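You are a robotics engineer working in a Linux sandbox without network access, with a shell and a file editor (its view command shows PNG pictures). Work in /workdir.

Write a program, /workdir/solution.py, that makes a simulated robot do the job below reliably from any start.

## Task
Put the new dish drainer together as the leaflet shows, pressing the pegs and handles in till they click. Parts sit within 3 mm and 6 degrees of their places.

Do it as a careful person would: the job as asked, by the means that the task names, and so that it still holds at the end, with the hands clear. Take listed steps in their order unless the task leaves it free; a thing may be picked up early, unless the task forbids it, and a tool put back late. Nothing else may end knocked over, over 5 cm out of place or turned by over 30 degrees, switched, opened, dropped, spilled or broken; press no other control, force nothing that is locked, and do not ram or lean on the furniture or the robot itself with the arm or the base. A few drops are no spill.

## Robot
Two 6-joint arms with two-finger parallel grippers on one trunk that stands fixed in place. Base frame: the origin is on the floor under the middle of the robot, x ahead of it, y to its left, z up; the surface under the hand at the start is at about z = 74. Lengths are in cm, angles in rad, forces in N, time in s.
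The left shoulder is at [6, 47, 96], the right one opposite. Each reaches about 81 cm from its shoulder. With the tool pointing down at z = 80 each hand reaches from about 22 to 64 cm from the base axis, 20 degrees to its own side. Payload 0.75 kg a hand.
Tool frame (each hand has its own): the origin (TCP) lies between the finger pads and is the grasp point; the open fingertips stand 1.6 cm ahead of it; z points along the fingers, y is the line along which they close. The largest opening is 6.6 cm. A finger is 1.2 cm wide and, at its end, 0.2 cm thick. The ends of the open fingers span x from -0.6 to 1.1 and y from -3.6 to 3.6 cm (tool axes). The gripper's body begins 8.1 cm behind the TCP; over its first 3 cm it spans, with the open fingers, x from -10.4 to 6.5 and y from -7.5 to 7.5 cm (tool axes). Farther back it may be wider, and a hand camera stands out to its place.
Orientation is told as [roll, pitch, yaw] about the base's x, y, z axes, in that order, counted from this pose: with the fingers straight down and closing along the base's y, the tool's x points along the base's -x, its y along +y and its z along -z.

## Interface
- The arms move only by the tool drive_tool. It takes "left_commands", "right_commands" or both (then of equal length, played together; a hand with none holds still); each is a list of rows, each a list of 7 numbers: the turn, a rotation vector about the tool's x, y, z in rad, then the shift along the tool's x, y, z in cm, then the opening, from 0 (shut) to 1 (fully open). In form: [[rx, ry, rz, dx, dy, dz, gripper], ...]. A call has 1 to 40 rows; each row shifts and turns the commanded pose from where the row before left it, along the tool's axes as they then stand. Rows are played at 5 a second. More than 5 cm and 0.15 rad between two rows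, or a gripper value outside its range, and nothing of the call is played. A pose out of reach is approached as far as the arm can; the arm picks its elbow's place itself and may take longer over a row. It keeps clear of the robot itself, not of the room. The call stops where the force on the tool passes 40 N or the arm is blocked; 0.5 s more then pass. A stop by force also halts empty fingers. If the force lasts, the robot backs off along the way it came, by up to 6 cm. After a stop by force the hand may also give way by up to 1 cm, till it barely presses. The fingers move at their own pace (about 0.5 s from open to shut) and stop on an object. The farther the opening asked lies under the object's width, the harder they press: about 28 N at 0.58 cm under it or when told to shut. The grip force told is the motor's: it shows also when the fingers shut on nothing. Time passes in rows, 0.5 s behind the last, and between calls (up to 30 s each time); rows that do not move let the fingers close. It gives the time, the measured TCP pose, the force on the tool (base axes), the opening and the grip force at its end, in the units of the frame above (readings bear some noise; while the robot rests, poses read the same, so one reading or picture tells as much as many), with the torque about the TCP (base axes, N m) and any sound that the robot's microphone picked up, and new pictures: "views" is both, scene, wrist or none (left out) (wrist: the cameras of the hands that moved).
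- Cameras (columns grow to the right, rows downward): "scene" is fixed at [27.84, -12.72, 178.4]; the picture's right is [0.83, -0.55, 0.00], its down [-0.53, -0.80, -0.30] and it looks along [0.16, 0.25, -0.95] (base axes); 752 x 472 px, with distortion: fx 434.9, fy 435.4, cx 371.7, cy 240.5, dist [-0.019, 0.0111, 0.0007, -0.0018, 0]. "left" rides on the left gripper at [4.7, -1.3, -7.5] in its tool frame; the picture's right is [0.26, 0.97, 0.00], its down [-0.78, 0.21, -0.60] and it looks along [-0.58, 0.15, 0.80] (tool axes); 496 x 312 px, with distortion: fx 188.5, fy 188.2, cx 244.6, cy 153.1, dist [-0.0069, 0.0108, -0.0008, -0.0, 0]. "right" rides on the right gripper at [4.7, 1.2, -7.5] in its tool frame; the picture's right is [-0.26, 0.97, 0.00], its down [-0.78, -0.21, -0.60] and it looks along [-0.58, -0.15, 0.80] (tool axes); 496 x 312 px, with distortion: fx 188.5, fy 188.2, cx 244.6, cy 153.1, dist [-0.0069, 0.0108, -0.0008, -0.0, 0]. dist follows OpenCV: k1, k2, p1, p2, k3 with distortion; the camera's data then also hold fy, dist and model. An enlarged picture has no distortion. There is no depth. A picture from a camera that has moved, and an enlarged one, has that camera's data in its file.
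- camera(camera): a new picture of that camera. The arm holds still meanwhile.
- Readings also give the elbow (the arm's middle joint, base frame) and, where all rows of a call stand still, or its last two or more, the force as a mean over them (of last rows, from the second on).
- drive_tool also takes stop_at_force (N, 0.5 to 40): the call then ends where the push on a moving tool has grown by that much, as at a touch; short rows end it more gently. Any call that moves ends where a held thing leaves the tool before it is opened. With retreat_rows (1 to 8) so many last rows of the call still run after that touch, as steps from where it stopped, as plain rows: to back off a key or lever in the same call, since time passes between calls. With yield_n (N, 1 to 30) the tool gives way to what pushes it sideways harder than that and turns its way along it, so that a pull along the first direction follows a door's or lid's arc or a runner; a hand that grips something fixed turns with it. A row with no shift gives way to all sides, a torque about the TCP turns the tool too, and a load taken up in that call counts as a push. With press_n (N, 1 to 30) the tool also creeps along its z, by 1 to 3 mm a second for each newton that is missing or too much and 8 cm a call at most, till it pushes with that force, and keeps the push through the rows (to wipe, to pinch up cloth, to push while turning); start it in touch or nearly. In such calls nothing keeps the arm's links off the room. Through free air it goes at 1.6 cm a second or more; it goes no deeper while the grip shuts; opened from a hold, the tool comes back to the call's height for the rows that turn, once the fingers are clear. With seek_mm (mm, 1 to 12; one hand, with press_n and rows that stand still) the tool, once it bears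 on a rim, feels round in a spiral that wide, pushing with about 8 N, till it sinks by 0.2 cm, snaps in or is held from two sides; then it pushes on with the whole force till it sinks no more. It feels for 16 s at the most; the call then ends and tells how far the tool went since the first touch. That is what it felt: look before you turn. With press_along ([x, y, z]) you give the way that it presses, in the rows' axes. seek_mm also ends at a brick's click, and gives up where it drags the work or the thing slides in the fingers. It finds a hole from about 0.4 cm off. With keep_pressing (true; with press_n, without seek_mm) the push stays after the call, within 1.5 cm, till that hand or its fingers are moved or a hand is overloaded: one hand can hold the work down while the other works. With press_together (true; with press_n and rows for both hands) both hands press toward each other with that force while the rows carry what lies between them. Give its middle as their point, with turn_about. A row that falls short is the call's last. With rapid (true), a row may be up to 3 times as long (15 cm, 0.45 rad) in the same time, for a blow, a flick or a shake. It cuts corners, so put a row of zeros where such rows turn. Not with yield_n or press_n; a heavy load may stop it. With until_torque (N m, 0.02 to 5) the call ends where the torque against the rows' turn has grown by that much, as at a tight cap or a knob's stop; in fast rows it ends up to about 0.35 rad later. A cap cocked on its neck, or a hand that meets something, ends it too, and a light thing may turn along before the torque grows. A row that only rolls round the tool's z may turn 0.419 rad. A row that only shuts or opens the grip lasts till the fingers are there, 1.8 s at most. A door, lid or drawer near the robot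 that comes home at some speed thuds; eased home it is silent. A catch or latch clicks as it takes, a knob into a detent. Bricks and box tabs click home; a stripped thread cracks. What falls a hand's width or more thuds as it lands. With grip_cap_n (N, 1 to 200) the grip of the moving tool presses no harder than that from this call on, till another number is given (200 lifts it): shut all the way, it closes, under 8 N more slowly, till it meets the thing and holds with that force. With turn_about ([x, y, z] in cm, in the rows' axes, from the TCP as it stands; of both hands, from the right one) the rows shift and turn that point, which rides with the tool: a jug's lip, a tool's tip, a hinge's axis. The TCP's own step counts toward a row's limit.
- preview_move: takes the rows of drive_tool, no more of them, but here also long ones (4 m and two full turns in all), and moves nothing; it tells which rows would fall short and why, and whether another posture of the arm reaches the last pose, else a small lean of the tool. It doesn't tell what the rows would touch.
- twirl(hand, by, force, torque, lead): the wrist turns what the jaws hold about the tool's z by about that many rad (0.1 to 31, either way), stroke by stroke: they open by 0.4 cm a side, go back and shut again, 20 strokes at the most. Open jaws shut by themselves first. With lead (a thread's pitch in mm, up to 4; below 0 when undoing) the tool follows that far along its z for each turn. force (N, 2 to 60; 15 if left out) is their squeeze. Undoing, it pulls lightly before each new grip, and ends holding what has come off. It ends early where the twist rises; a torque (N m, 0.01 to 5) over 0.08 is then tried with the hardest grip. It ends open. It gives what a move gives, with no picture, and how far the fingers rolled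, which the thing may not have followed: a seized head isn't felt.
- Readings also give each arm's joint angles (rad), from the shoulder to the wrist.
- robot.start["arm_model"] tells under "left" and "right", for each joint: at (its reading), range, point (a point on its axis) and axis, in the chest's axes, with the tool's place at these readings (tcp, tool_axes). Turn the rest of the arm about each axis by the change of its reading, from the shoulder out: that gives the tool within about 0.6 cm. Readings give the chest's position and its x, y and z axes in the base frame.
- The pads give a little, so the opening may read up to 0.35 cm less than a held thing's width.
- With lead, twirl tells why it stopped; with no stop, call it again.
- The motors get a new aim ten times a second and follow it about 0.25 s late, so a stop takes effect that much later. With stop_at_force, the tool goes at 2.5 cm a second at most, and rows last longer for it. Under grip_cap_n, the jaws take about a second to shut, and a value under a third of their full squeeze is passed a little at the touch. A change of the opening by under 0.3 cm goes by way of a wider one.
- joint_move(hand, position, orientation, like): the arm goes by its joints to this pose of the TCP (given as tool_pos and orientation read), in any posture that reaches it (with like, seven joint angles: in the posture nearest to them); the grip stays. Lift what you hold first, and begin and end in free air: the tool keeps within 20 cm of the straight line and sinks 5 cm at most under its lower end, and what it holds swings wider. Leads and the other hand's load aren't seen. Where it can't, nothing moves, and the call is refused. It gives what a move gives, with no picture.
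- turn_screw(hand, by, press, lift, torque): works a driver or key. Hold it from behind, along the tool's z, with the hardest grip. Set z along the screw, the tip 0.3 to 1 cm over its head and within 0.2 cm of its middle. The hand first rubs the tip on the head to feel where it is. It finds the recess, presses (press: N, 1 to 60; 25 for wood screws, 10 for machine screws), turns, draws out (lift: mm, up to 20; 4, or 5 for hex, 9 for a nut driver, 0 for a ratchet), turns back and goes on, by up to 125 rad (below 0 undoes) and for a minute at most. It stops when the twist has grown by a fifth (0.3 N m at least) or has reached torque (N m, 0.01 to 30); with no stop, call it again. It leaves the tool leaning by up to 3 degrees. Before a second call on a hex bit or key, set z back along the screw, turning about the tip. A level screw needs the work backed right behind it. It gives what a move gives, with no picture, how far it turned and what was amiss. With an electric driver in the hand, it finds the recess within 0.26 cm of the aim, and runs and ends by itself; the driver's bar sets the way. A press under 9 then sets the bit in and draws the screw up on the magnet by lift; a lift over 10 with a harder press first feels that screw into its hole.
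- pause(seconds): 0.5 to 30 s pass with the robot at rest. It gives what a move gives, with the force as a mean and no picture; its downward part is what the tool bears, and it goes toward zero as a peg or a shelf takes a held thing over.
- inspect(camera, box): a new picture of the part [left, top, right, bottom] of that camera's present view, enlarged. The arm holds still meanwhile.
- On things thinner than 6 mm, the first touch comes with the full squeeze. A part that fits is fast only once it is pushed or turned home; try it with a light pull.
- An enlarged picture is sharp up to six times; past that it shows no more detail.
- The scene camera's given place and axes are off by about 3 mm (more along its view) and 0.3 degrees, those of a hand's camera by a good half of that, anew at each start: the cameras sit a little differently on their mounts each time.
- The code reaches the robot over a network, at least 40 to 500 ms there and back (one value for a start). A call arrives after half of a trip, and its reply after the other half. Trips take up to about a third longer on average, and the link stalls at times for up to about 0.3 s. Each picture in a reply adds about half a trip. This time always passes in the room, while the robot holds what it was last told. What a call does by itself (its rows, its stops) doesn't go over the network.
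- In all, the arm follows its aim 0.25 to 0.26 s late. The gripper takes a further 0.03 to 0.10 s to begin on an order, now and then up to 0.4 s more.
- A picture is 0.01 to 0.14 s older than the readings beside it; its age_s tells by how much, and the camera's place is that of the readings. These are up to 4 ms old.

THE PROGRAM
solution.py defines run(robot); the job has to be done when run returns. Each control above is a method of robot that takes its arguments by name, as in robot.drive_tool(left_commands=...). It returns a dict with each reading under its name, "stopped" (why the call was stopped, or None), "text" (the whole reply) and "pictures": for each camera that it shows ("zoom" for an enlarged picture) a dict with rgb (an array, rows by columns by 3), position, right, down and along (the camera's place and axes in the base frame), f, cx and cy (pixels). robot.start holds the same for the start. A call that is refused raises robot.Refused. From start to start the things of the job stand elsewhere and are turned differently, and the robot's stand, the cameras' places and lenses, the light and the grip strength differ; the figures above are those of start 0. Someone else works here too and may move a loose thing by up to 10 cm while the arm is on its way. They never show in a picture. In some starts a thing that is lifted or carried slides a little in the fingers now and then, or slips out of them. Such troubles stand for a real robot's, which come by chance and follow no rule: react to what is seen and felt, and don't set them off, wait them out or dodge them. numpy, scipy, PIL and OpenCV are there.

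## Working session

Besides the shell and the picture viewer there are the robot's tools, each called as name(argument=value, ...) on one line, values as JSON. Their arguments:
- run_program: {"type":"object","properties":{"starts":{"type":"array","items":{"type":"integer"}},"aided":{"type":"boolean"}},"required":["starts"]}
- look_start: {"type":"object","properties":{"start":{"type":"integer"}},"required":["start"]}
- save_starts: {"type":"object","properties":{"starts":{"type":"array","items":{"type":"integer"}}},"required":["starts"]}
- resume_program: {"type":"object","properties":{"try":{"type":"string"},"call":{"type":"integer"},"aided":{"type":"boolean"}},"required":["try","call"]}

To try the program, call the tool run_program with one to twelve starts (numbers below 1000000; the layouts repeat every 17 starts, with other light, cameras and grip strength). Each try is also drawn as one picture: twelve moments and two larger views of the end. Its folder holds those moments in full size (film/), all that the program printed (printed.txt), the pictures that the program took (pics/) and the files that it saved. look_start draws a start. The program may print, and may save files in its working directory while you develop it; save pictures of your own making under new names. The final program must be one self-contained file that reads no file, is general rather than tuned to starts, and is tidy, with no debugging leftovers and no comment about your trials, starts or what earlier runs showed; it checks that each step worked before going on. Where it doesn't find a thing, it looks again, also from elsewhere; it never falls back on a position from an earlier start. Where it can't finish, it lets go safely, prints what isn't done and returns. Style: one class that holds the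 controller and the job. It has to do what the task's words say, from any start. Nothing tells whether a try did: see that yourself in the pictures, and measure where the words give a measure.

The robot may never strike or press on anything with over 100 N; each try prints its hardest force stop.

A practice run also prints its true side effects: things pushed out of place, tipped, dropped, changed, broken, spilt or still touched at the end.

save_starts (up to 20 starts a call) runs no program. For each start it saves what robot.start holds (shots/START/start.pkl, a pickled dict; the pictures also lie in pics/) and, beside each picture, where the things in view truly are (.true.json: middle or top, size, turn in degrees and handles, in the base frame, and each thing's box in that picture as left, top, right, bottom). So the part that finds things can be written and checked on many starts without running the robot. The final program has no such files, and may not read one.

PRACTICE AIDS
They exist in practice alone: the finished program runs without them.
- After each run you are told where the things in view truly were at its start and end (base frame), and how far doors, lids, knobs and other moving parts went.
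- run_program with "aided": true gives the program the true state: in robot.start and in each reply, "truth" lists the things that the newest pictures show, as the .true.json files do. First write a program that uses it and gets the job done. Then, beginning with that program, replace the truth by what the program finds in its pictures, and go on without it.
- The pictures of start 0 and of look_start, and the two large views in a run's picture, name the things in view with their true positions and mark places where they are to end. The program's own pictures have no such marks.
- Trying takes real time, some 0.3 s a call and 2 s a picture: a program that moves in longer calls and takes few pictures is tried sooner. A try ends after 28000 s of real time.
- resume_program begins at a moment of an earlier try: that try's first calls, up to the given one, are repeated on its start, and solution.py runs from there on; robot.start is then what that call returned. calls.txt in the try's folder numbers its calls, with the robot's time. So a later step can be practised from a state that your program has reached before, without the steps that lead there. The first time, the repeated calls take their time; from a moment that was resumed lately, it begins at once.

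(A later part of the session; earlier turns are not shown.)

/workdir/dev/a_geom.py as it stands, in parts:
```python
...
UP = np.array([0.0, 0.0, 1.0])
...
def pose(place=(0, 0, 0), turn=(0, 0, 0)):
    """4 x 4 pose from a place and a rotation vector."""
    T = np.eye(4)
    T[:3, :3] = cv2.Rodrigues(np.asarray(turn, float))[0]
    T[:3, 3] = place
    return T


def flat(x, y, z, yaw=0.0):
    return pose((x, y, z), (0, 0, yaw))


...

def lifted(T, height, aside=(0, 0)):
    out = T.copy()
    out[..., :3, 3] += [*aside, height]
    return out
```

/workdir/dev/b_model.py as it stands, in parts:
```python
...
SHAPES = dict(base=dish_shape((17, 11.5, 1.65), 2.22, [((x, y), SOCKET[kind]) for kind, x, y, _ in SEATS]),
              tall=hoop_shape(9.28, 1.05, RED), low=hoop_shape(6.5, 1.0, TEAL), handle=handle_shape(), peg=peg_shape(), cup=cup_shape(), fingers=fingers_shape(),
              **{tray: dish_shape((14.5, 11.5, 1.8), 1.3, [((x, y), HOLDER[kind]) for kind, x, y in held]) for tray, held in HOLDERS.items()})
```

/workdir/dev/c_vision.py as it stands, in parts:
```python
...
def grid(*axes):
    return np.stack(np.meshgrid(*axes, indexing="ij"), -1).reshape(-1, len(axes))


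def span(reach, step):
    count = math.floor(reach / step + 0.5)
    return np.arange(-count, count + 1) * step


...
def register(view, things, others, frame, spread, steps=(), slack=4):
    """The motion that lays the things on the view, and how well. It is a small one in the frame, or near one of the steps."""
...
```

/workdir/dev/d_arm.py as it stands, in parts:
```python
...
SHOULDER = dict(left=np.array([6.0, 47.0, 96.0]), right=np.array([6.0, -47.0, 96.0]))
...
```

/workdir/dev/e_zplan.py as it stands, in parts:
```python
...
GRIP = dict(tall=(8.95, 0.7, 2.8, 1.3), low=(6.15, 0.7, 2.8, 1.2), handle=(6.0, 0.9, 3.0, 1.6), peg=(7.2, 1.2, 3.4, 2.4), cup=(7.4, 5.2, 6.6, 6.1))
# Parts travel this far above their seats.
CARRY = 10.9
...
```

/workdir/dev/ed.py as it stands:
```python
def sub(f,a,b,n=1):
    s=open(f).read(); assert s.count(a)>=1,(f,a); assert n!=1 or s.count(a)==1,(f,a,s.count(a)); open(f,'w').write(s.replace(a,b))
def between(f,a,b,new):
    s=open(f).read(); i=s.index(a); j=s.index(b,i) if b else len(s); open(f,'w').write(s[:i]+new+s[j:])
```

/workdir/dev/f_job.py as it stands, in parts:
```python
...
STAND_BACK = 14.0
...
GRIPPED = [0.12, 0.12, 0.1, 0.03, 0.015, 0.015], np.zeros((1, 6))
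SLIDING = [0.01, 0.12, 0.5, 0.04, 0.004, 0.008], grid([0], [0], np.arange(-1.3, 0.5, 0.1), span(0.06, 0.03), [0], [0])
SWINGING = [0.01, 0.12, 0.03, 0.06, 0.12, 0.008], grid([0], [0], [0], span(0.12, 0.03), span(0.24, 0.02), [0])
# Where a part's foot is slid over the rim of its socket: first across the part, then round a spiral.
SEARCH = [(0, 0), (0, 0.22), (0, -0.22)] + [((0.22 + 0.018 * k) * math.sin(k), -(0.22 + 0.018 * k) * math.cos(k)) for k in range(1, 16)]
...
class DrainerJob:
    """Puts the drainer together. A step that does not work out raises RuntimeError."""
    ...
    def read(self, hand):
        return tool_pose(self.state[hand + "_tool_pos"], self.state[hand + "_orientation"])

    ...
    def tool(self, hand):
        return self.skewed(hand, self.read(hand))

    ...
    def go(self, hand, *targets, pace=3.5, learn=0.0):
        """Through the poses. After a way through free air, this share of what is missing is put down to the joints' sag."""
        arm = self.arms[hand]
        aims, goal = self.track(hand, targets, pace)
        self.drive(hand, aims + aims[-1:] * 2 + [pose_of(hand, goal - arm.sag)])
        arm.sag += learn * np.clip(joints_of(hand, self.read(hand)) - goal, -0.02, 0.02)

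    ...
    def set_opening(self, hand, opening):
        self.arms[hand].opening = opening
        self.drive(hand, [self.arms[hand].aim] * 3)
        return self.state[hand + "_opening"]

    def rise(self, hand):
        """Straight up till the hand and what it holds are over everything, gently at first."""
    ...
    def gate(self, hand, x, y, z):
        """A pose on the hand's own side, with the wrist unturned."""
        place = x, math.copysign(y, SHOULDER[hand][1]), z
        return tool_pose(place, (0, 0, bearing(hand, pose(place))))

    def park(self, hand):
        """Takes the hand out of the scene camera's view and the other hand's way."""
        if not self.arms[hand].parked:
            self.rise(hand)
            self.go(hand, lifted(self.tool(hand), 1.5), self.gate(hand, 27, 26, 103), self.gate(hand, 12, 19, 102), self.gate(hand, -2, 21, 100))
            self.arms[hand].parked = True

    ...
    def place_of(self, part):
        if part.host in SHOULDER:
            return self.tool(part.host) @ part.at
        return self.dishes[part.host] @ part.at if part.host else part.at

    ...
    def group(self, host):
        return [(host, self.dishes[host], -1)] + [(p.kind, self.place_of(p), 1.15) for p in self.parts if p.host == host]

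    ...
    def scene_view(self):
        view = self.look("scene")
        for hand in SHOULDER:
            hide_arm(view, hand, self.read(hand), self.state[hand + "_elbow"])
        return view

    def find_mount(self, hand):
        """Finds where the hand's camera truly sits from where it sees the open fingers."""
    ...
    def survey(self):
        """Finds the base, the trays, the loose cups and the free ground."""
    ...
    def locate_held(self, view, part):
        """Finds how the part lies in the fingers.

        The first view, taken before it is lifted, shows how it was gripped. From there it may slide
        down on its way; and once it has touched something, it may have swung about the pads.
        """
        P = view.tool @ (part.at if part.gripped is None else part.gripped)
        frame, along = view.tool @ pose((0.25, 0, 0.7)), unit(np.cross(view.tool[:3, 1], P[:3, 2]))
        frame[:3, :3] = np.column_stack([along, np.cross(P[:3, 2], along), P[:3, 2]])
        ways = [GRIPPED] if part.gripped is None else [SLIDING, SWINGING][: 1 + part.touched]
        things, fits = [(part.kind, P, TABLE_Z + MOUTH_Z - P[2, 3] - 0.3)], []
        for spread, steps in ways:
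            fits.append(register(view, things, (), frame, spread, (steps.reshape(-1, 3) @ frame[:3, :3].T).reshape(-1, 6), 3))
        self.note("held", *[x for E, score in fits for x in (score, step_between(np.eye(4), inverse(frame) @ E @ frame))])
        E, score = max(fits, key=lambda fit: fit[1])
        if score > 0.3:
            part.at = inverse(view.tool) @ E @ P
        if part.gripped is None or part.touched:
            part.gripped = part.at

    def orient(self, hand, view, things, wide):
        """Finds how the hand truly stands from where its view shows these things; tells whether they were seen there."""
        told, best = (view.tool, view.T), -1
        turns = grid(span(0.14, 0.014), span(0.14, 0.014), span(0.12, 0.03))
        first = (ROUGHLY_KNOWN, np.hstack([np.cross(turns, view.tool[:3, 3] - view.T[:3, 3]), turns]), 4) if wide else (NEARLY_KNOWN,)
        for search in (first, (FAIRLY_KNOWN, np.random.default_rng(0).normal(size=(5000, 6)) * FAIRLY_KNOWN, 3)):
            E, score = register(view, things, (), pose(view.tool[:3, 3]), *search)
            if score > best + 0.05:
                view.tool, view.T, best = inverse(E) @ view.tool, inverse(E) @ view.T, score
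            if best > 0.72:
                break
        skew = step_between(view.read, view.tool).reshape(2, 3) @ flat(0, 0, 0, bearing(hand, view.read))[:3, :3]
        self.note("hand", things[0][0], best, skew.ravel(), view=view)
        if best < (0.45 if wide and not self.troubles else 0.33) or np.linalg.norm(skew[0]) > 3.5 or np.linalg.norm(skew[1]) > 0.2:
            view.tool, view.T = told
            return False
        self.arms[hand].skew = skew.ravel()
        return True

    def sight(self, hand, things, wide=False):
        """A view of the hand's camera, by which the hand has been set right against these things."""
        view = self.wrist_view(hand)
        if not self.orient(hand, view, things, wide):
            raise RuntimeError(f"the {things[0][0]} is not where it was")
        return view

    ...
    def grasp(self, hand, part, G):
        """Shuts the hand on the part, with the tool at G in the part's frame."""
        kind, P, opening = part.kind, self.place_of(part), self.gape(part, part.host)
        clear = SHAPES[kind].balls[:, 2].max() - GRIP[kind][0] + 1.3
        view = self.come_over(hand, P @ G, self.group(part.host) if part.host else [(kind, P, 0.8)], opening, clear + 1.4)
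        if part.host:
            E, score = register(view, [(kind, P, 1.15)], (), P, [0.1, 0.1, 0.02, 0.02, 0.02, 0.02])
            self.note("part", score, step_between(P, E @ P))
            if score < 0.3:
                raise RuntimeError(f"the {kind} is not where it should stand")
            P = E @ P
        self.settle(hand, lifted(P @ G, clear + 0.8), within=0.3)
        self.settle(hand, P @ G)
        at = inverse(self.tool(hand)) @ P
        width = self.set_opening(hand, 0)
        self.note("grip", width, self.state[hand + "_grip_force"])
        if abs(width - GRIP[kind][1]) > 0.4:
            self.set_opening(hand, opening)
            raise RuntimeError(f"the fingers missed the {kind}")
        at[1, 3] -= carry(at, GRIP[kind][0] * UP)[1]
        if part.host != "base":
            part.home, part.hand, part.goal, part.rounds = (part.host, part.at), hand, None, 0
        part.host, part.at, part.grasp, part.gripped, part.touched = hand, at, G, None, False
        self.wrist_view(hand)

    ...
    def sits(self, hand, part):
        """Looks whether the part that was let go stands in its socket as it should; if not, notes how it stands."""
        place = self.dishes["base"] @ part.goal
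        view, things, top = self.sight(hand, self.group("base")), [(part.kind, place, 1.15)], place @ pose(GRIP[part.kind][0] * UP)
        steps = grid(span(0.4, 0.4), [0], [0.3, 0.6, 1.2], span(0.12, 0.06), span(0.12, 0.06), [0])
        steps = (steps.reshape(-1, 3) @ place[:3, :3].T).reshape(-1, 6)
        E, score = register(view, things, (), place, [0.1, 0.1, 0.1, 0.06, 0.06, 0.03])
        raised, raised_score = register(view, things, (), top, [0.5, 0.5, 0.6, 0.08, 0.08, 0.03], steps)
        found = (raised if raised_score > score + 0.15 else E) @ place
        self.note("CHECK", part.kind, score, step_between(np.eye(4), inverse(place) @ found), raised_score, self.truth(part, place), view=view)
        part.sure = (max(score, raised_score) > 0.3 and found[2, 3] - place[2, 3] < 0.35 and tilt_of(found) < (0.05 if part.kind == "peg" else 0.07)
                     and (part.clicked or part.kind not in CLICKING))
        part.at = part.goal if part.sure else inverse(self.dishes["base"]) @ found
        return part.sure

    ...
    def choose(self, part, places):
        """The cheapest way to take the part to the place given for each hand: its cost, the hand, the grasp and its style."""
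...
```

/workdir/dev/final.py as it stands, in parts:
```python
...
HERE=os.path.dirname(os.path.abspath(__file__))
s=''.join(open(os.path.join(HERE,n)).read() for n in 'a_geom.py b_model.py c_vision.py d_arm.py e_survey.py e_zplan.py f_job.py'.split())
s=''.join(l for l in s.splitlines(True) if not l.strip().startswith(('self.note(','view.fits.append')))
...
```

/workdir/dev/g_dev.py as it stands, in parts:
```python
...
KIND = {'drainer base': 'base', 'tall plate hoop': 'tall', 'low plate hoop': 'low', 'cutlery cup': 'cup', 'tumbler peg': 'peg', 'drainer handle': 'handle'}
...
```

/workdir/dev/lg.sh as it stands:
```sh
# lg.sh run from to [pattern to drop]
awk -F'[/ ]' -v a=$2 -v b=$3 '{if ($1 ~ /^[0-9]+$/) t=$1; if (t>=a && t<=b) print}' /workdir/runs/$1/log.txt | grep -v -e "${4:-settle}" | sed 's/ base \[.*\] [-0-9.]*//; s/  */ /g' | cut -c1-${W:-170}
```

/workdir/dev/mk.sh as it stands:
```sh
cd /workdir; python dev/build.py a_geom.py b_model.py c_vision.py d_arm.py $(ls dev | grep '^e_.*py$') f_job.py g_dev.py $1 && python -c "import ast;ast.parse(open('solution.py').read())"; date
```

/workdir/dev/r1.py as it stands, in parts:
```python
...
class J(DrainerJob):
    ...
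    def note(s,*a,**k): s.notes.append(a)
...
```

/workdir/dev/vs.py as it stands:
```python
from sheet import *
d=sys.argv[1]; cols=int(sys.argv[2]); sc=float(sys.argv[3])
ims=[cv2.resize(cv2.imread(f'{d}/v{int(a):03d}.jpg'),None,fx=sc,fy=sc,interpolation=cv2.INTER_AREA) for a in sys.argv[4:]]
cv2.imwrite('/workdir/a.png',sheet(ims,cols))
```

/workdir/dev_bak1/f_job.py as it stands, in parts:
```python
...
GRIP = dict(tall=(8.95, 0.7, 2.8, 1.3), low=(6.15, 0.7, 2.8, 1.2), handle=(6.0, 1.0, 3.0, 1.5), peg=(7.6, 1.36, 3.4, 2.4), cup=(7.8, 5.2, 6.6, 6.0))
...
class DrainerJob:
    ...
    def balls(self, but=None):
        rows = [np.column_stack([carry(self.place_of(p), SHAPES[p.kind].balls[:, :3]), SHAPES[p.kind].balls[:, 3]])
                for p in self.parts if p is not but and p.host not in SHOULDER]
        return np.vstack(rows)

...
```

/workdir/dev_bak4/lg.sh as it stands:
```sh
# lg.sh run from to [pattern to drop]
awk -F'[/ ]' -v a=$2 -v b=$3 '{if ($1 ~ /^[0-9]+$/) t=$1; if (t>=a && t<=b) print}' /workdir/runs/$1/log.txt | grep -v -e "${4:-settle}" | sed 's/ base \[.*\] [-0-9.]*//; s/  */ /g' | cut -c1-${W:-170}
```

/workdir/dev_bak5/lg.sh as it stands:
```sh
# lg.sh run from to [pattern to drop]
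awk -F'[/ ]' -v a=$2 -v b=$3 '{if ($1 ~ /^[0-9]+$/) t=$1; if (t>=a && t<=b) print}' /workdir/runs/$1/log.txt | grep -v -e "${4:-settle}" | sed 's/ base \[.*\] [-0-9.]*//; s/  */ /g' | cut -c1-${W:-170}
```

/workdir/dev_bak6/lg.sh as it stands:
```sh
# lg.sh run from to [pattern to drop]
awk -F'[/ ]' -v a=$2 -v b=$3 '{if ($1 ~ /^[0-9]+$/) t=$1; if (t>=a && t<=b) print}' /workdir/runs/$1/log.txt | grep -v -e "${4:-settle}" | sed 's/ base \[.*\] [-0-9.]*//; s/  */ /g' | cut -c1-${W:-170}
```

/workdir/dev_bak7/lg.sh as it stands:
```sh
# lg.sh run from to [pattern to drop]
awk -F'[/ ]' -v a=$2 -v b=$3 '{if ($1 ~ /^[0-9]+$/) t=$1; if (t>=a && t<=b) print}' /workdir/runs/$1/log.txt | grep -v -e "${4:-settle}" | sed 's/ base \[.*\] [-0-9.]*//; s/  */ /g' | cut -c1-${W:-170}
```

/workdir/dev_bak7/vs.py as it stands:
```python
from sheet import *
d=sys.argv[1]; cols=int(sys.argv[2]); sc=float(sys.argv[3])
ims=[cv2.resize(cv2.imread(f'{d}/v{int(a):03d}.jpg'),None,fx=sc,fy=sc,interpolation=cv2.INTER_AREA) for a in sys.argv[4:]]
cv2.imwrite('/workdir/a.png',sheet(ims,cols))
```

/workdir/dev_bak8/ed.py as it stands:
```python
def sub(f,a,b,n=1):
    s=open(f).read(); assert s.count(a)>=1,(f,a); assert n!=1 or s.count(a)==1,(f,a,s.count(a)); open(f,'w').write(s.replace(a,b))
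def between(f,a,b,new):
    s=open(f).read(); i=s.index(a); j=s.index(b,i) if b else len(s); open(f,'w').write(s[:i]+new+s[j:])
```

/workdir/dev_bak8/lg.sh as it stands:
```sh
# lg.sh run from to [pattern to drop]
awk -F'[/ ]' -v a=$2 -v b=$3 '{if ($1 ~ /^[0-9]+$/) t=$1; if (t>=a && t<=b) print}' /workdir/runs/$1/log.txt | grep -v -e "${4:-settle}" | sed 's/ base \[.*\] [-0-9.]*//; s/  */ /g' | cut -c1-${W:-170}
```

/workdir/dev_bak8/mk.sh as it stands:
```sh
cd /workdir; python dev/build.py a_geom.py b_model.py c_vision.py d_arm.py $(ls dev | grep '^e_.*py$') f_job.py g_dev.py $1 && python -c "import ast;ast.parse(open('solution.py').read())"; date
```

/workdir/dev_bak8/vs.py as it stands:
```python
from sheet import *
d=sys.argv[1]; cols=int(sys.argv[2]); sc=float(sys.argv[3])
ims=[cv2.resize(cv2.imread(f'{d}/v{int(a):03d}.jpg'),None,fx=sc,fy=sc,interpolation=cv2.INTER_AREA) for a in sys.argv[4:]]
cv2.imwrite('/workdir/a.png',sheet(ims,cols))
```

```bash
cd /workdir; W=190 sh dev/lg.sh 032_start75 880 1130 "settle\|held\|hand " | cut -c1-150 | head -90
```

```text
890/436 seen [0.03 0.10 1.94 | 0.2 -0.2 0.2] TRUE d [-0.11 0.24] z 2.0 yaw 0 tilt 1 
890/436 over 0 [0.03 0.10 1.94 | 0.2 -0.2 0.2] TRUE d [-0.11 0.24] z 2.0 yaw 0 tilt 1 
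893/437 down [0.04 0.07 1.13 | 0.3 0.0 -0.3] TRUE d [-0.19 0.18] z 1.1 yaw -1 tilt 1 
894/438 touch [0. 0.] [0.03 -0.31 0.69 | -0.6 -0.0 -0.1] TRUE d [-0.09 -0.12] z 0.7 yaw -1 tilt 2 
896/439 push 6 [0.07 -0.17 0.48 | -0.6 -0.2 -0.0] TRUE d [-0.15 -0.04] z 0.5 yaw -1 tilt 1 
 DEAF peg
 TEXT 440 heard: xx
898/440 push 9 [0.06 -0.35 0.03 | -1.0 -0.3 0.1] TRUE d [-0.15 -0.04] z 0.1 yaw -1 tilt 2 
901/441 push 12 [0.10 -0.08 -0.04 | -0.5 -0.4 0.1] TRUE d [-0.13 0.1 ] z 0.1 yaw -1 tilt 1 
901/442 seen [0.01 -0.11 -0.04 | -0.5 -0.3 0.3] TRUE d [-0.13 0.1 ] z 0.1 yaw -1 tilt 1 
904/443 push 15 [0.07 -0.06 -0.06 | -0.4 -0.6 0.2] TRUE d [-0.13 0.1 ] z 0.1 yaw -1 tilt 1 
904/444 seen [0.00 -0.14 -0.05 | -0.9 -0.2 0.3] TRUE d [-0.13 0.1 ] z 0.1 yaw -1 tilt 1 
907/445 push 18 [0.00 -0.38 -0.08 | -0.9 -0.5 0.5] TRUE d [-0.15 -0.04] z 0.1 yaw -1 tilt 2 
907/446 seen [0.02 -0.04 -0.06 | 1.6 -0.5 0.5] TRUE d [-0.15 -0.04] z 0.1 yaw -1 tilt 2 
912/449 TUG peg True 0.60 [-0.06 -0.40 0.05 | 0.8 -0.4 0.1] [-0.09 -0.17 0.05 | 0.6 -1.1 -0.1] TRUE d [-0.17 -0.18] z 0.1 yaw -1 tilt 2 
916/451 eased [-0.09 -0.21 0.03 | -0.4 0.0 -0.2] TRUE d [0.01 0.08] z 0.1 yaw -2 tilt 2 
918/452 eased [-0.10 -0.15 0.02 | -0.3 0.1 -0.1] TRUE d [0.01 0.08] z 0.1 yaw -2 tilt 3 
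918/452 RESULT peg 0 
923/456 CHECK peg 0.49 [0.00 -0.11 0.54 | 0.0 -0.4 0.0] 0.78 TRUE d [-0.13 0.1 ] z 0.1 yaw -2 tilt 2 #126
928/460 part 0.61 [-0.03 -0.01 -0.00 | 0.5 -0.3 0.0] 
935/463 grip 1.15 25.30 
938/465 eased [0.19 0.05 0.53 | -0.0 -0.1 -0.2] TRUE d [-0.05 0.16] z 0.1 yaw -1 tilt 4 
940/466 eased [0.19 0.06 0.52 | 0.1 -0.2 -0.2] TRUE d [-0.11 0.24] z 0.1 yaw -2 tilt 4 
945/470 CHECK peg 0.61 [0.04 0.02 0.53 | -0.3 -0.7 -0.0] 0.78 TRUE d [-0.05 0.16] z 0.1 yaw -2 tilt 4 #130
950/474 part 0.67 [-0.01 0.00 -0.00 | 0.1 -0.0 -0.0] 
957/477 grip 1.16 24.80 
961/479 eased [0.26 0.09 0.54 | 0.2 -0.3 0.3] TRUE d [-0.05 0.16] z 0.1 yaw -2 tilt 4 
963/480 eased [0.26 0.00 0.53 | -0.2 -0.5 0.3] TRUE d [-0.11 0.24] z 0.1 yaw -2 tilt 4 
968/484 CHECK peg 0.62 [0.02 -0.00 0.53 | -0.2 -0.2 -0.0] 0.79 TRUE d [-0.04 0.39] z 0.1 yaw -1 tilt 4 #134
974/488 part 0.66 [-0.01 -0.01 -0.00 | 0.1 -0.2 -0.0] 
989/495 grip 1.17 25.30 
991/497 eased [0.13 -0.07 0.52 | -0.1 -0.2 0.2] TRUE d [-0.12 0.33] z 0.1 yaw -1 tilt 4 
993/498 eased [0.15 -0.07 0.51 | -0.1 -0.2 0.1] TRUE d [-0.12 0.33] z 0.1 yaw -1 tilt 4 
999/502 CHECK peg 0.62 [-0.02 -0.06 0.50 | -0.3 -1.6 -0.0] 0.77 TRUE d [-0.12 0.33] z 0.1 yaw -1 tilt 4 #138
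1004/506 part 0.68 [-0.00 -0.01 -0.00 | 0.1 -0.2 0.0] 
1013/510 grip 1.19 25.10 
1018/512 eased [0.29 0.07 0.54 | 0.1 -0.4 0.1] TRUE d [-0.04 0.39] z 0.1 yaw -1 tilt 4 
1020/513 eased [0.30 0.05 0.54 | 0.2 -0.3 0.1] TRUE d [-0.04 0.39] z 0.1 yaw -1 tilt 3 
1025/517 CHECK peg 0.57 [0.02 -0.04 0.50 | -0.2 -0.3 -0.0] 0.77 TRUE d [-0.04 0.39] z 0.1 yaw -1 tilt 3 #142
1025/517 FIT (peg 3.60 -7.20 0) right 1.01 0.50 
1032/521 part 0.58 [-0.02 -0.03 0.00 | -0.3 0.1 0.0] 
1039/524 grip 1.19 24.80 
1059/535 seen [-0.54 -0.09 1.30 | 0.2 0.6 -0.1] TRUE d [-0.47 -0.16] z 1.3 yaw 0 tilt 1 
1062/537 seen [-0.08 0.03 1.77 | 0.2 -0.3 0.1] TRUE d [-0.03 -0.07] z 1.8 yaw 0 tilt 2 
1062/537 over 0 [-0.08 0.03 1.77 | 0.2 -0.3 0.1] TRUE d [-0.03 -0.07] z 1.8 yaw 0 tilt 2 
1065/538 down [0.26 -0.16 1.22 | -0.0 -0.4 -0.4] TRUE d [ 0.29 -0.33] z 1.3 yaw 0 tilt 2 
1067/539 touch [0. 0.] [-0.21 -0.03 1.11 | -0.1 0.7 0.2] TRUE d [-0.11 -0.13] z 1.1 yaw 0 tilt 1 
1069/540 touch [0. 0.] [-0.22 -0.03 0.88 | -0.2 0.5 -0.3] TRUE d [-0.11 -0.13] z 0.9 yaw 0 tilt 2 
1071/541 touch [0. 0.] [-0.08 -0.03 0.70 | -0.1 0.5 -0.0] TRUE d [ 0.03 -0.15] z 0.8 yaw 0 tilt 1 
1073/542 push 6 [-0.09 -0.04 0.58 | -0.2 0.4 0.0] TRUE d [-0.03 -0.07] z 0.6 yaw 0 tilt 1 
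 TEXT 543 heard: snap
1075/543 push 9 [-0.22 -0.07 0.02 | -0.3 0.9 -0.2] TRUE d [-0.03 -0.07] z 0.1 yaw 0 tilt 2 
1077/544 eased [-0.12 -0.06 0.03 | -0.2 0.7 0.2] TRUE d [-0.03 -0.07] z 0.1 yaw 0 tilt 1 
1079/545 eased [0.01 -0.06 0.01 | -0.1 0.2 -0.0] TRUE d [ 0.03 -0.15] z 0.1 yaw 0 tilt 1 
1079/545 RESULT peg 0 
1084/549 CHECK peg 0.47 [-0.01 0.01 -0.00 | 0.1 0.7 0.0] 0.46 TRUE d [ 0.03 -0.15] z 0.1 yaw 0 tilt 1 #150
1084/549 FIT (peg -3.60 -7.20 0) right 0.38 0.36 
1092/553 part 0.80 [-0.03 -0.01 0.00 | -0.2 0.2 0.0] 
1098/556 grip 1.19 25.50 
1119/567 seen [0.01 -0.17 1.52 | 0.1 0.4 -0.1] TRUE d [ 0.11 -0.25] z 1.6 yaw -26 tilt 1 
1128/572 seen [0.08 -0.04 1.98 | -0.0 0.1 -0.2] TRUE d [ 0.13 -0.11] z 2.0 yaw -26 tilt 2 
1128/572 over 0 [0.08 -0.04 1.98 | -0.0 0.1 -0.2] TRUE d [ 0.13 -0.11] z 2.0 yaw -26 tilt 2 
```

```bash
cd /workdir; W=190 sh dev/lg.sh 032_start78 825 890 "settle\|held\|hand " | cut -c1-150 | head -60;  W=190 sh dev/lg.sh 032_start78 350 400 "settle\|held"; W=190 sh dev/lg.sh 032_start73 470 510 "settle\|held"
```

```text
825/399 down [-0.00 0.05 1.09 | 0.1 -0.1 0.2] TRUE d [0.06 0.01] z 1.2 yaw 1 tilt 1 
827/400 touch [0. 0.] [-0.10 -0.02 0.91 | -0.1 0.4 0.3] TRUE d [-0.03 0.06] z 1.0 yaw 1 tilt 1 
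829/401 touch [0. 0.] [-0.12 -0.01 0.82 | 0.0 0.4 0.3] TRUE d [-0.03 0.06] z 0.9 yaw 1 tilt 1 
830/402 push 6 [-0.19 -0.02 0.56 | 0.0 0.4 0.2] TRUE d [-0.08 -0.03] z 0.7 yaw 1 tilt 2 
832/403 push 9 [-0.18 -0.04 0.35 | 0.1 0.4 0.1] TRUE d [-0.08 -0.03] z 0.5 yaw 1 tilt 2 
 DEAF peg
 TEXT 404 heard: xx
834/404 push 12 [-0.32 -0.05 -0.06 | 0.0 0.8 0.1] TRUE d [-0.16 0.02] z 0.1 yaw 1 tilt 3 
834/405 seen [-0.06 0.01 -0.04 | 0.3 -1.5 0.2] TRUE d [-0.16 0.02] z 0.1 yaw 1 tilt 3 
838/406 push 15 [-0.13 0.00 -0.10 | 0.2 0.2 0.1] TRUE d [ 0.01 -0.08] z 0.1 yaw 1 tilt 2 
838/407 seen [-0.05 0.03 -0.07 | 0.3 -0.6 0.2] TRUE d [ 0.01 -0.08] z 0.1 yaw 1 tilt 2 
840/408 push 18 [-0.12 0.03 -0.11 | 0.2 0.2 0.1] TRUE d [ 0.01 -0.08] z 0.1 yaw 1 tilt 2 
840/409 seen [-0.04 0.02 -0.08 | 0.0 -0.5 0.1] TRUE d [ 0.01 -0.08] z 0.1 yaw 1 tilt 2 
845/412 TUG peg True 0.36 [-0.54 0.01 0.03 | 0.1 0.4 0.2] [-0.59 -0.06 0.28 | 0.6 -0.4 -0.6] TRUE d [-0.08 -0.03] z 0.1 yaw 1 tilt 1 
847/413 RESULT peg 0 
853/417 CHECK peg 0.70 [-0.03 0.00 -0.00 | 0.1 0.1 0.0] 0.71 TRUE d [0.06 0.01] z 0.1 yaw 1 tilt 0 #119
858/421 part 0.64 [0.00 -0.01 -0.00 | -0.1 0.1 0.0] 
864/424 grip 1.16 28.70 
866/426 push 6 [-0.06 -0.02 -0.09 | 0.1 0.1 0.0] TRUE d [-0.08 -0.03] z 0.1 yaw 1 tilt 1 
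868/427 push 9 [-0.05 -0.01 -0.10 | 0.1 0.1 -0.1] TRUE d [-0.08 -0.03] z 0.1 yaw 1 tilt 1 
870/428 push 12 [-0.06 -0.01 -0.12 | 0.2 0.2 -0.1] TRUE d [-0.08 -0.03] z 0.1 yaw 1 tilt 1 
870/429 seen [-0.06 0.01 -0.08 | 0.2 0.1 -0.0] TRUE d [-0.08 -0.03] z 0.1 yaw 1 tilt 1 
872/430 push 15 [-0.19 -0.00 -0.11 | 0.2 0.5 -0.0] TRUE d [-0.08 -0.03] z 0.1 yaw 1 tilt 2 
872/431 seen [-0.05 0.01 -0.10 | 0.2 -0.6 -0.0] TRUE d [-0.08 -0.03] z 0.1 yaw 1 tilt 2 
874/432 push 18 [-0.31 0.04 -0.23 | 0.2 0.6 -0.2] TRUE d [-0.16 0.02] z 0.1 yaw 1 tilt 3 
874/433 seen [0.03 0.04 -0.21 | -0.1 -1.9 -0.1] TRUE d [-0.16 0.02] z 0.1 yaw 1 tilt 3 
878/436 TUG peg True 0.45 [-0.35 0.02 -0.18 | -0.5 -1.3 -0.0] [-0.21 0.03 -0.02 | -0.3 -1.2 -0.5] TRUE d [ 0.01 -0.08] z 0.2 yaw 2 tilt 1 
883/438 eased [-0.25 -0.01 -0.30 | -0.0 0.5 0.1] TRUE d [ 0.15 -0.04] z 0.1 yaw 2 tilt 1 
885/439 eased [-0.14 -0.00 -0.32 | -0.0 0.2 0.1] TRUE d [ 0.28 -0. ] z 0.1 yaw 3 tilt 1 
890/443 CHECK peg 0.72 [-0.05 0.03 -0.00 | 0.8 1.7 0.0] 0.73 TRUE d [ 0.28 -0. ] z 0.1 yaw 3 tilt 2 #126
890/443 FIT (peg 3.60 -7.20 0) right 0.12 0.20 
351/172 push 4 [-0.02 -0.10 0.08 | -0.2 0.2 0.1] TRUE d [ 0.1 -0. ] z 0.1 yaw 0 tilt 0 
351/173 hand base 0.64 [-0.68 0.05 -0.27 | -6.5 -1.2 7.8] #49
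351/173 seen [-0.01 -0.02 -0.01 | 0.3 0.1 -0.0] TRUE d [ 0.1 -0. ] z 0.1 yaw 0 tilt 0 
351/173 RESULT low 0 
357/177 hand base 0.73 [-0.63 0.05 -0.27 | -6.8 -1.3 6.9] #50
357/177 CHECK low 0.90 [-0.02 -0.05 -0.03 | -0.3 -0.2 0.3] 0.88 TRUE d [ 0.1 -0. ] z 0.1 yaw 0 tilt 0 #51
357/177 FIT (low -3.10 4.20 1.57) left 0.99 0.38 
362/179 hand hoop_tray 0.72 [-1.17 0.28 -0.21 | -6.2 -0.7 9.3] #52
364/181 hand hoop_tray 0.68 [-1.22 0.52 -0.17 | -5.9 -0.8 9.9] #53
364/181 TROUBLE the hoop_tray is not where it was 
373/184 survey base 0.60 [37.32 0.77] -89.79 
373/184 survey hoop_tray 0.69 [52.71 31.55] 2.12 
373/184 survey peg_tray 0.69 [ 51.37 -31.93] 0.37 
373/185 survey cup 0.69 [ 46.49 -36.49 74.4 ] 78.71 
373/186 survey cup 0.68 [ 52.26 -26.79 74.4 ] 0.48 
373/186 view #54
373/186 PLAN 7.11 5966 low3 cup7 cup6 handle9 (right [-3.85 -8.88] 0 [46.07 -0.48] -29.79) handle8 peg10 peg11 peg12 peg13 
373/186 FIT (low -3.10 4.20 1.57) left 1.09 0.23 
389/188 hand hoop_tray 0.71 [-1.20 0.02 -0.20 | -5.7 -0.9 9.1] #55
392/190 hand hoop_tray 0.70 [-1.16 0.17 -0.16 | -5.4 -1.1 9.5] #56
392/190 part 0.79 [-0.07 -0.02 -0.00 | -0.1 -0.2 -0.2] 
398/193 grip 0.65 28.60 
481/209 hand cup 0.24 [0.95 -0.65 0.02 | 5.2 -0.7 1.0] #63
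481/209 TROUBLE the cup is not where it was 
488/211 survey base 0.61 [42.23 -3.33] -85.17 
488/211 survey hoop_tray 0.65 [56.72 32.87] 1.78 
488/211 survey peg_tray 0.75 [ 56.67 -32.61] 2.83 
488/212 survey cup 0.57 [ 52.11 -29.58 74.4 ] 18.42 
488/213 survey cup 0.54 [ 36.94 -32.32 74. ] -13.30 
488/213 view #64
488/213 PLAN 6.73 7590 cup6 cup7 handle9 (right [-3.85 -8.88] 0 [49.73 -2.08] -25.17) handle8 peg10 peg11 peg12 peg13 
488/213 FIT (cup 9.50 0.20 0) right 0.12 0.20 
507/215 hand cup 0.83 [-0.81 0.29 0.11 | 2.3 0.4 -0.2] #65
510/217 hand cup 0.82 [-0.77 0.17 0.12 | 2.2 0.4 -0.2] #66
```

```bash
cd /workdir; python dev/vs.py runs/032_start75 2 1.0 125 126 130 150; W=190 sh dev/lg.sh 032_start75 918 930 "settle"
```

```text
918/452 eased [-0.10 -0.15 0.02 | -0.3 0.1 -0.1] TRUE d [0.01 0.08] z 0.1 yaw -2 tilt 3 
918/452 RESULT peg 0 
923/456 hand base 0.56 [0.20 1.10 -0.28 | -2.3 0.2 2.8] #125
923/456 CHECK peg 0.49 [0.00 -0.11 0.54 | 0.0 -0.4 0.0] 0.78 TRUE d [-0.13 0.1 ] z 0.1 yaw -2 tilt 2 #126
926/458 hand base 0.60 [0.21 1.15 -0.28 | -2.1 0.3 3.1] #127
928/460 hand base 0.58 [0.21 1.17 -0.28 | -2.2 0.3 3.0] #128
928/460 part 0.61 [-0.03 -0.01 -0.00 | 0.5 -0.3 0.0] 
```

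View /workdir/a.png

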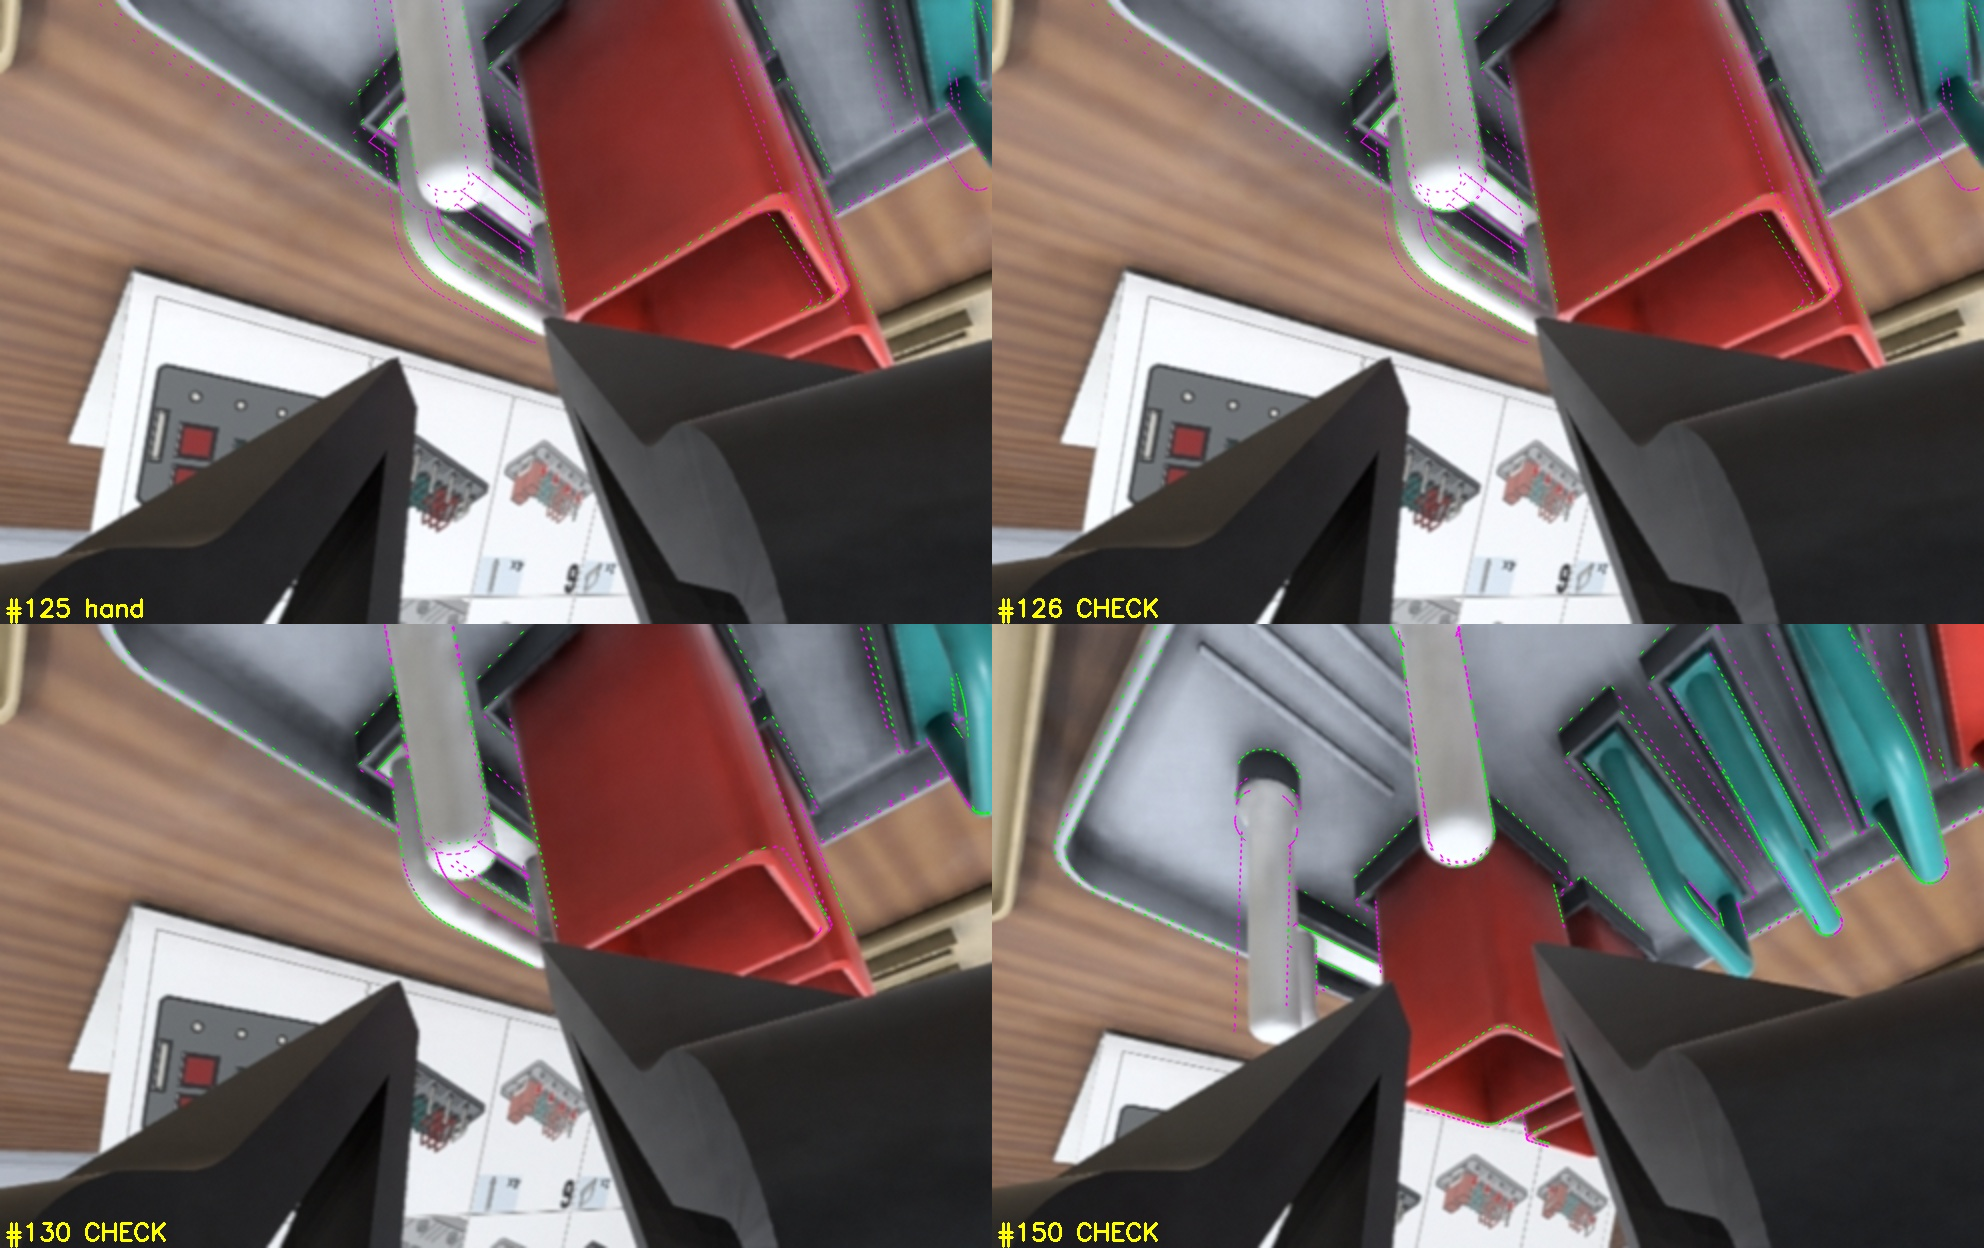

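```bash
cd /workdir/dev; python - <<'E'
from ed import *
f='f_job.py'
sub(f,'np.linalg.norm(skew[1]) > 0.2:','np.linalg.norm(skew[1]) > 0.28:')
between(f,'''        place = self.dishes["base"] @ part.goal
        view, things, top''','''        found = (raised''','''        place, T = self.dishes["base"] @ part.goal, self.tool(hand)
        self.go(hand, lifted(T, 0, -STAND_BACK * T[:2, 2]), pace=1.6, learn=0.5)
        view, things, top = self.sight(hand, self.group("base")), [(part.kind, place, 1.15)], place @ pose(GRIP[part.kind][0] * UP)
        E, score = register(view, things, (), place, LEANING[0], steps_in(place, LEANING[1]))
        raised, raised_score = register(view, things, (), top, RAISED[0], steps_in(place, RAISED[1]))
''')
sub(f,'''# Where a part's foot is slid''','''# The same for a part that has been let go in its socket.
LEANING = [0.1, 0.1, 0.1, 0.06, 0.06, 0.03], grid([0], [0], [0], span(0.08, 0.02), span(0.08, 0.02), [0])
RAISED = [0.5, 0.5, 0.6, 0.08, 0.08, 0.03], grid(span(0.4, 0.4), [0], [0.3, 0.6, 1.2], span(0.12, 0.06), span(0.12, 0.06), [0])
# Where a part's foot is slid''')
sub(f,'(steps.reshape(-1, 3) @ frame[:3, :3].T).reshape(-1, 6), 3))','steps_in(frame, steps), 3))')
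sub('a_geom.py','''def lifted(''','''def steps_in(frame, steps):
    """Steps along the frame's axes, told in the outer ones."""
    return (steps.reshape(-1, 3) @ frame[:3, :3].T).reshape(-1, 6)


def lifted(''')
E
cd ..; python - <<'E'
import re,glob,numpy as np
for f in sorted(glob.glob('runs/03[012]_*/log.txt')):
    n=0; out=[]; kind=None; seen=False; first=None
    for l in open(f):
        w=l.split()
        if len(w)<2: continue
        if w[1]=='FIT': kind=w[2][1:]
        if w[1]=='ASIDE': kind='aside'
        if w[1]=='grip': n+=1; k=0; seen=False; t0=int(w[0].split('/')[0]); first=first or kind
        if w[1]=='down': seen=True
        if w[1]=='held' and n and not seen:
            k+=1
            m=re.search(r'\[([^\[\]]*?)\|',l); z=float(m[1].split()[2])
            if k>1 and z<-0.22 and float(w[2])>0.4: out.append((n,kind,z,int(w[0].split('/')[0])-t0)); seen=True
        if 'slipped' in l: out.append((n,kind,'OUT'))
    print(f[5:16],first,out)
E
```

```text
030_start38 aside []
030_start41 aside []
030_start42 tall [(8, 'cup', -0.41, 9), (9, 'handle', -0.83, 8)]
030_start43 aside [(7, 'low', -0.53, 7), (8, 'cup', -0.3, 18), (9, 'cup', -0.48, 9), (10, 'handle', -0.24, 8), (11, 'handle', -0.87, 7)]
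030_start44 aside [(10, 'handle', -0.37, 11)]
030_start45 aside [(1, 'aside', 'OUT')]
030_start47 tall []
030_start48 aside [(9, 'cup', -0.68, 7)]
030_start49 tall []
030_start51 aside [(4, 'tall', -0.47, 22), (5, 'tall', -0.57, 8), (11, 'handle', -0.4, 9)]
030_start52 tall [(5, 'low', -0.37, 9), (7, 'cup', -1.4, 9), (10, 'handle', -0.47, 10)]
030_start56 tall [(5, 'low', -0.6, 9), (6, 'low', -0.35, 9)]
031_start38 aside []
031_start57 aside [(1, 'aside', 'OUT'), (4, 'tall', -0.48, 8)]
031_start58 aside [(12, 'peg', -0.23, 16)]
031_start59 tall []
031_start60 aside []
031_start61 aside [(5, 'low', -0.24, 9)]
031_start62 aside []
031_start63 tall []
031_start64 tall []
031_start65 aside []
031_start66 tall [(2, 'tall', -0.55, 7), (3, 'tall', -0.27, 7), (5, 'low', -0.66, 8), (7, 'cup', -0.53, 15), (8, 'cup', -0.58, 8)]
031_start67 tall []
032_start68 aside []
032_start69 tall [(5, 'low', -0.4, 8), (8, 'cup', -1.68, 12)]
032_start70 aside [(16, 'peg', -0.61, 13)]
032_start71 aside [(8, 'cup', -0.37, 8)]
032_start72 aside []
032_start73 tall []
032_start74 aside [(4, 'tall', -0.67, 7), (6, 'low', -0.38, 12), (8, 'cup', -0.38, 7), (11, 'handle', -0.31, 8)]
032_start75 aside [(1, 'aside', -0.38, 9), (9, 'cup', -0.24, 9)]
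032_start76 tall []
032_start77 aside [(11, 'handle', -0.5, 13)]
032_start78 aside [(5, 'low', -0.28, 8), (14, 'peg', -0.46, 10)]
032_start79 aside [(1, 'aside', -0.35, 8), (2, 'tall', -0.37, 8), (5, 'low', -0.43, 12)]
```

```bash
cd /workdir/dev; python - <<'E'
from ed import *
f='f_job.py'
sub(f,'np.arange(-1.3, 0.5, 0.1)','np.arange(-1.9, 0.5, 0.1)')
sub(f,'''        for spread, steps in ways:
''','''        for spread, steps in ways:
            steps = steps[steps[:, 2] > GRIP[part.kind][0] - TALL[part.kind] - 1]
''')
sub(f,'clear = SHAPES[kind].balls[:, 2].max() - GRIP[kind][0] + 1.3','clear = TALL[kind] - GRIP[kind][0] + 1.3')
sub('e_survey.py','''# Parts travel this far''','''TALL = {kind: SHAPES[kind].balls[:, 2].max() for kind in GRIP}
# Parts travel this far''')
E
cat > x10.py <<'E'
def tr(job, part):
    t = job.robot.camera(camera='scene')['truth']
    P = job.place_of(part)
    c = [x for x in t if KIND.get(x['name']) == part.kind]
    x = min(c, key=lambda x: np.linalg.norm(np.array(x['centre']) - P[:3, 3] - 4 * UP))
    return 'centre %s tilt %s' % (x['centre'], x['tilt'])
def run(robot):
    job = DrainerJob(robot)
    for h in SHOULDER: job.find_mount(h)
    job.survey()
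    for kind, axis in (('tall', 0), ('cup', 1), ('low', 0), ('handle', 0), ('peg', 1)):
        try:
            parts = [p for p in job.parts if p.kind == kind]
            cost, hand, G, style, part = min([(*job.choose(p, dict.fromkeys(SHOULDER, job.place_of(p))), p) for p in parts], key=lambda o: o[0])
            if kind in ('cup', 'peg'): G = lifted(G, 1.0)
            job.grasp(hand, part, G); job.rise(hand)
            T = job.gate(hand, 38, 22, 100) ; job.go(hand, lifted(job.tool(hand), 3), T)
            for cap in (3, 2, 1):
                for a in (0.9, -0.5):
                    rows = [[0] * 7] * 6
                    r = robot.drive_tool(**{hand + '_commands': rows}, grip_cap_n=cap, views='none')
                    job.go(hand, T @ pose(turn=np.eye(3)[axis] * a), pace=1.5)
                    robot.pause(seconds=1)
                    job.note('PIVOT', kind, cap, a, job.state[hand + '_opening'], job.state[hand + '_grip_force'], tr(job, part))
            job.go(hand, T)
            robot.drive_tool(**{hand + '_commands': [[0] * 7] * 3}, grip_cap_n=200, views='none')
            job.set_opening(hand, 6.6); part.host, part.at = None, flat(0, 0, 0)
            job.park(hand); job.note('view', tr(job, part), view=job.scene_view())
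            print([(x['name'], x['centre'], x['tilt'], x['yaw']) for x in job.robot.camera(camera='scene')['truth'] if x['tilt'] > 5])
        except RuntimeError as e:
            job.note('TROUBLE', str(e))
E
sh mk.sh x10.py
```

```text
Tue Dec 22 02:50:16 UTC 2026Traceback (most recent call last):
  File "<stdin>", line 9, in <module>
  File "/workdir/dev/ed.py", line 2, in sub
    s=open(f).read(); assert s.count(a)>=1,(f,a); assert n!=1 or s.count(a)==1,(f,a,s.count(a)); open(f,'w').write(s.replace(a,b))
                             ^^^^^^^^^^^^^
AssertionError: ('e_survey.py', '# Parts travel this far')
```

run_program(starts=[71], aided=true)

```text
start 71: the program crashed; ended at 18 s after 7 calls; force stops 0; side effects: none; picture: runs/033_start71/film.png
truly, at the start (base frame, cm): drainer base middle [47.3, -3.9, 75.2], turned -89.0 degrees; tall plate hoop middle [54.5, 33.9, 79.1], turned -90.0 degrees; tall plate hoop middle [40.5, 26.9, 79.1], turned -90.0 degrees; tall plate hoop middle [54.5, 19.9, 79.1], turned -90.0 degrees; low plate hoop middle [40.5, 33.9, 77.7], turned -90.0 degrees; low plate hoop middle [54.5, 26.9, 77.7], turned -90.0 degrees; low plate hoop middle [40.5, 19.9, 77.7], turned -90.0 degrees; cutlery cup middle [54.6, -31.5, 79.1], turned -89.0 degrees; cutlery cup middle [30.3, -12.7, 78.7], turned -110.0 degrees; tumbler peg middle [34.6, -31.0, 79.1], turned 91.0 degrees; tumbler peg middle [34.7, -36.0, 79.1], turned 91.0 degrees; tumbler peg middle [34.9, -41.0, 79.1], turned 91.0 degrees; tumbler peg middle [35.0, -46.0, 79.1], turned 91.0 degrees; drainer handle middle [51.3, -40.1, 77.6], turned -89.0 degrees; drainer handle middle [51.5, -46.1, 77.6], turned -89.0 degrees; hoop packing tray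 middle [47.5, 26.9, 74.8], turned -90.0 degrees
truly, at the end (base frame, cm): drainer base middle [47.3, -3.9, 75.2], turned -89.0 degrees; tall plate hoop middle [54.5, 33.9, 79.1], turned -90.0 degrees; tall plate hoop middle [40.5, 26.9, 79.1], turned -90.0 degrees; tall plate hoop middle [54.5, 19.9, 79.1], turned -90.0 degrees; low plate hoop middle [40.5, 33.9, 77.7], turned -90.0 degrees; low plate hoop middle [54.5, 26.9, 77.7], turned -90.0 degrees; low plate hoop middle [40.5, 19.9, 77.7], turned -90.0 degrees; cutlery cup middle [54.6, -31.5, 79.1], turned -89.0 degrees; cutlery cup middle [30.3, -12.7, 78.7], turned -110.0 degrees; tumbler peg middle [34.6, -31.0, 79.1], turned 91.0 degrees; tumbler peg middle [34.7, -36.0, 79.1], turned 91.0 degrees; tumbler peg middle [34.9, -41.0, 79.1], turned 91.0 degrees; tumbler peg middle [35.0, -46.0, 79.1], turned 91.0 degrees; drainer handle middle [51.3, -40.1, 77.6], turned -89.0 degrees; drainer handle middle [51.5, -46.1, 77.6], turned -89.0 degrees
Traceback (most recent call last):
  File "solution.py", line 1872, in run
    job.grasp(hand, part, G); job.rise(hand)
    ~~~~~~~~~^^^^^^^^^^^^^^^
  File "solution.py", line 1855, in grasp
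    dump('grasp', hand=hand, kind=part.kind, P=self.place_of(part), G=G, host=part.host); return _grasp(self, hand, part, G)
                                                                                                 ~~~~~~^^^^^^^^^^^^^^^^^^^^^
  File "solution.py", line 1323, in grasp
    clear = TALL[kind] - GRIP[kind][0] + 1.3
            ^^^^
NameError: name 'TALL' is not defined. Did you mean: 'WALL'?
```

```bash
cd /workdir; grep "PIVOT\|TROUBLE\|view\|TEXT" runs/033_start71/log.txt | cut -c1-200
```

```text
11/7 view #0
```

```bash
cd /workdir/dev; python - <<'E'
from ed import *
sub('e_zplan.py' if 'Parts travel this far' in open('e_zplan.py').read() else 'e_survey.py','''# Parts travel this far''','''TALL = {kind: SHAPES[kind].balls[:, 2].max() for kind in GRIP}
# Parts travel this far''')
E
sh mk.sh x10.py; python lint.py | grep -i undefined
```

```text
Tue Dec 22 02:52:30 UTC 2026
```

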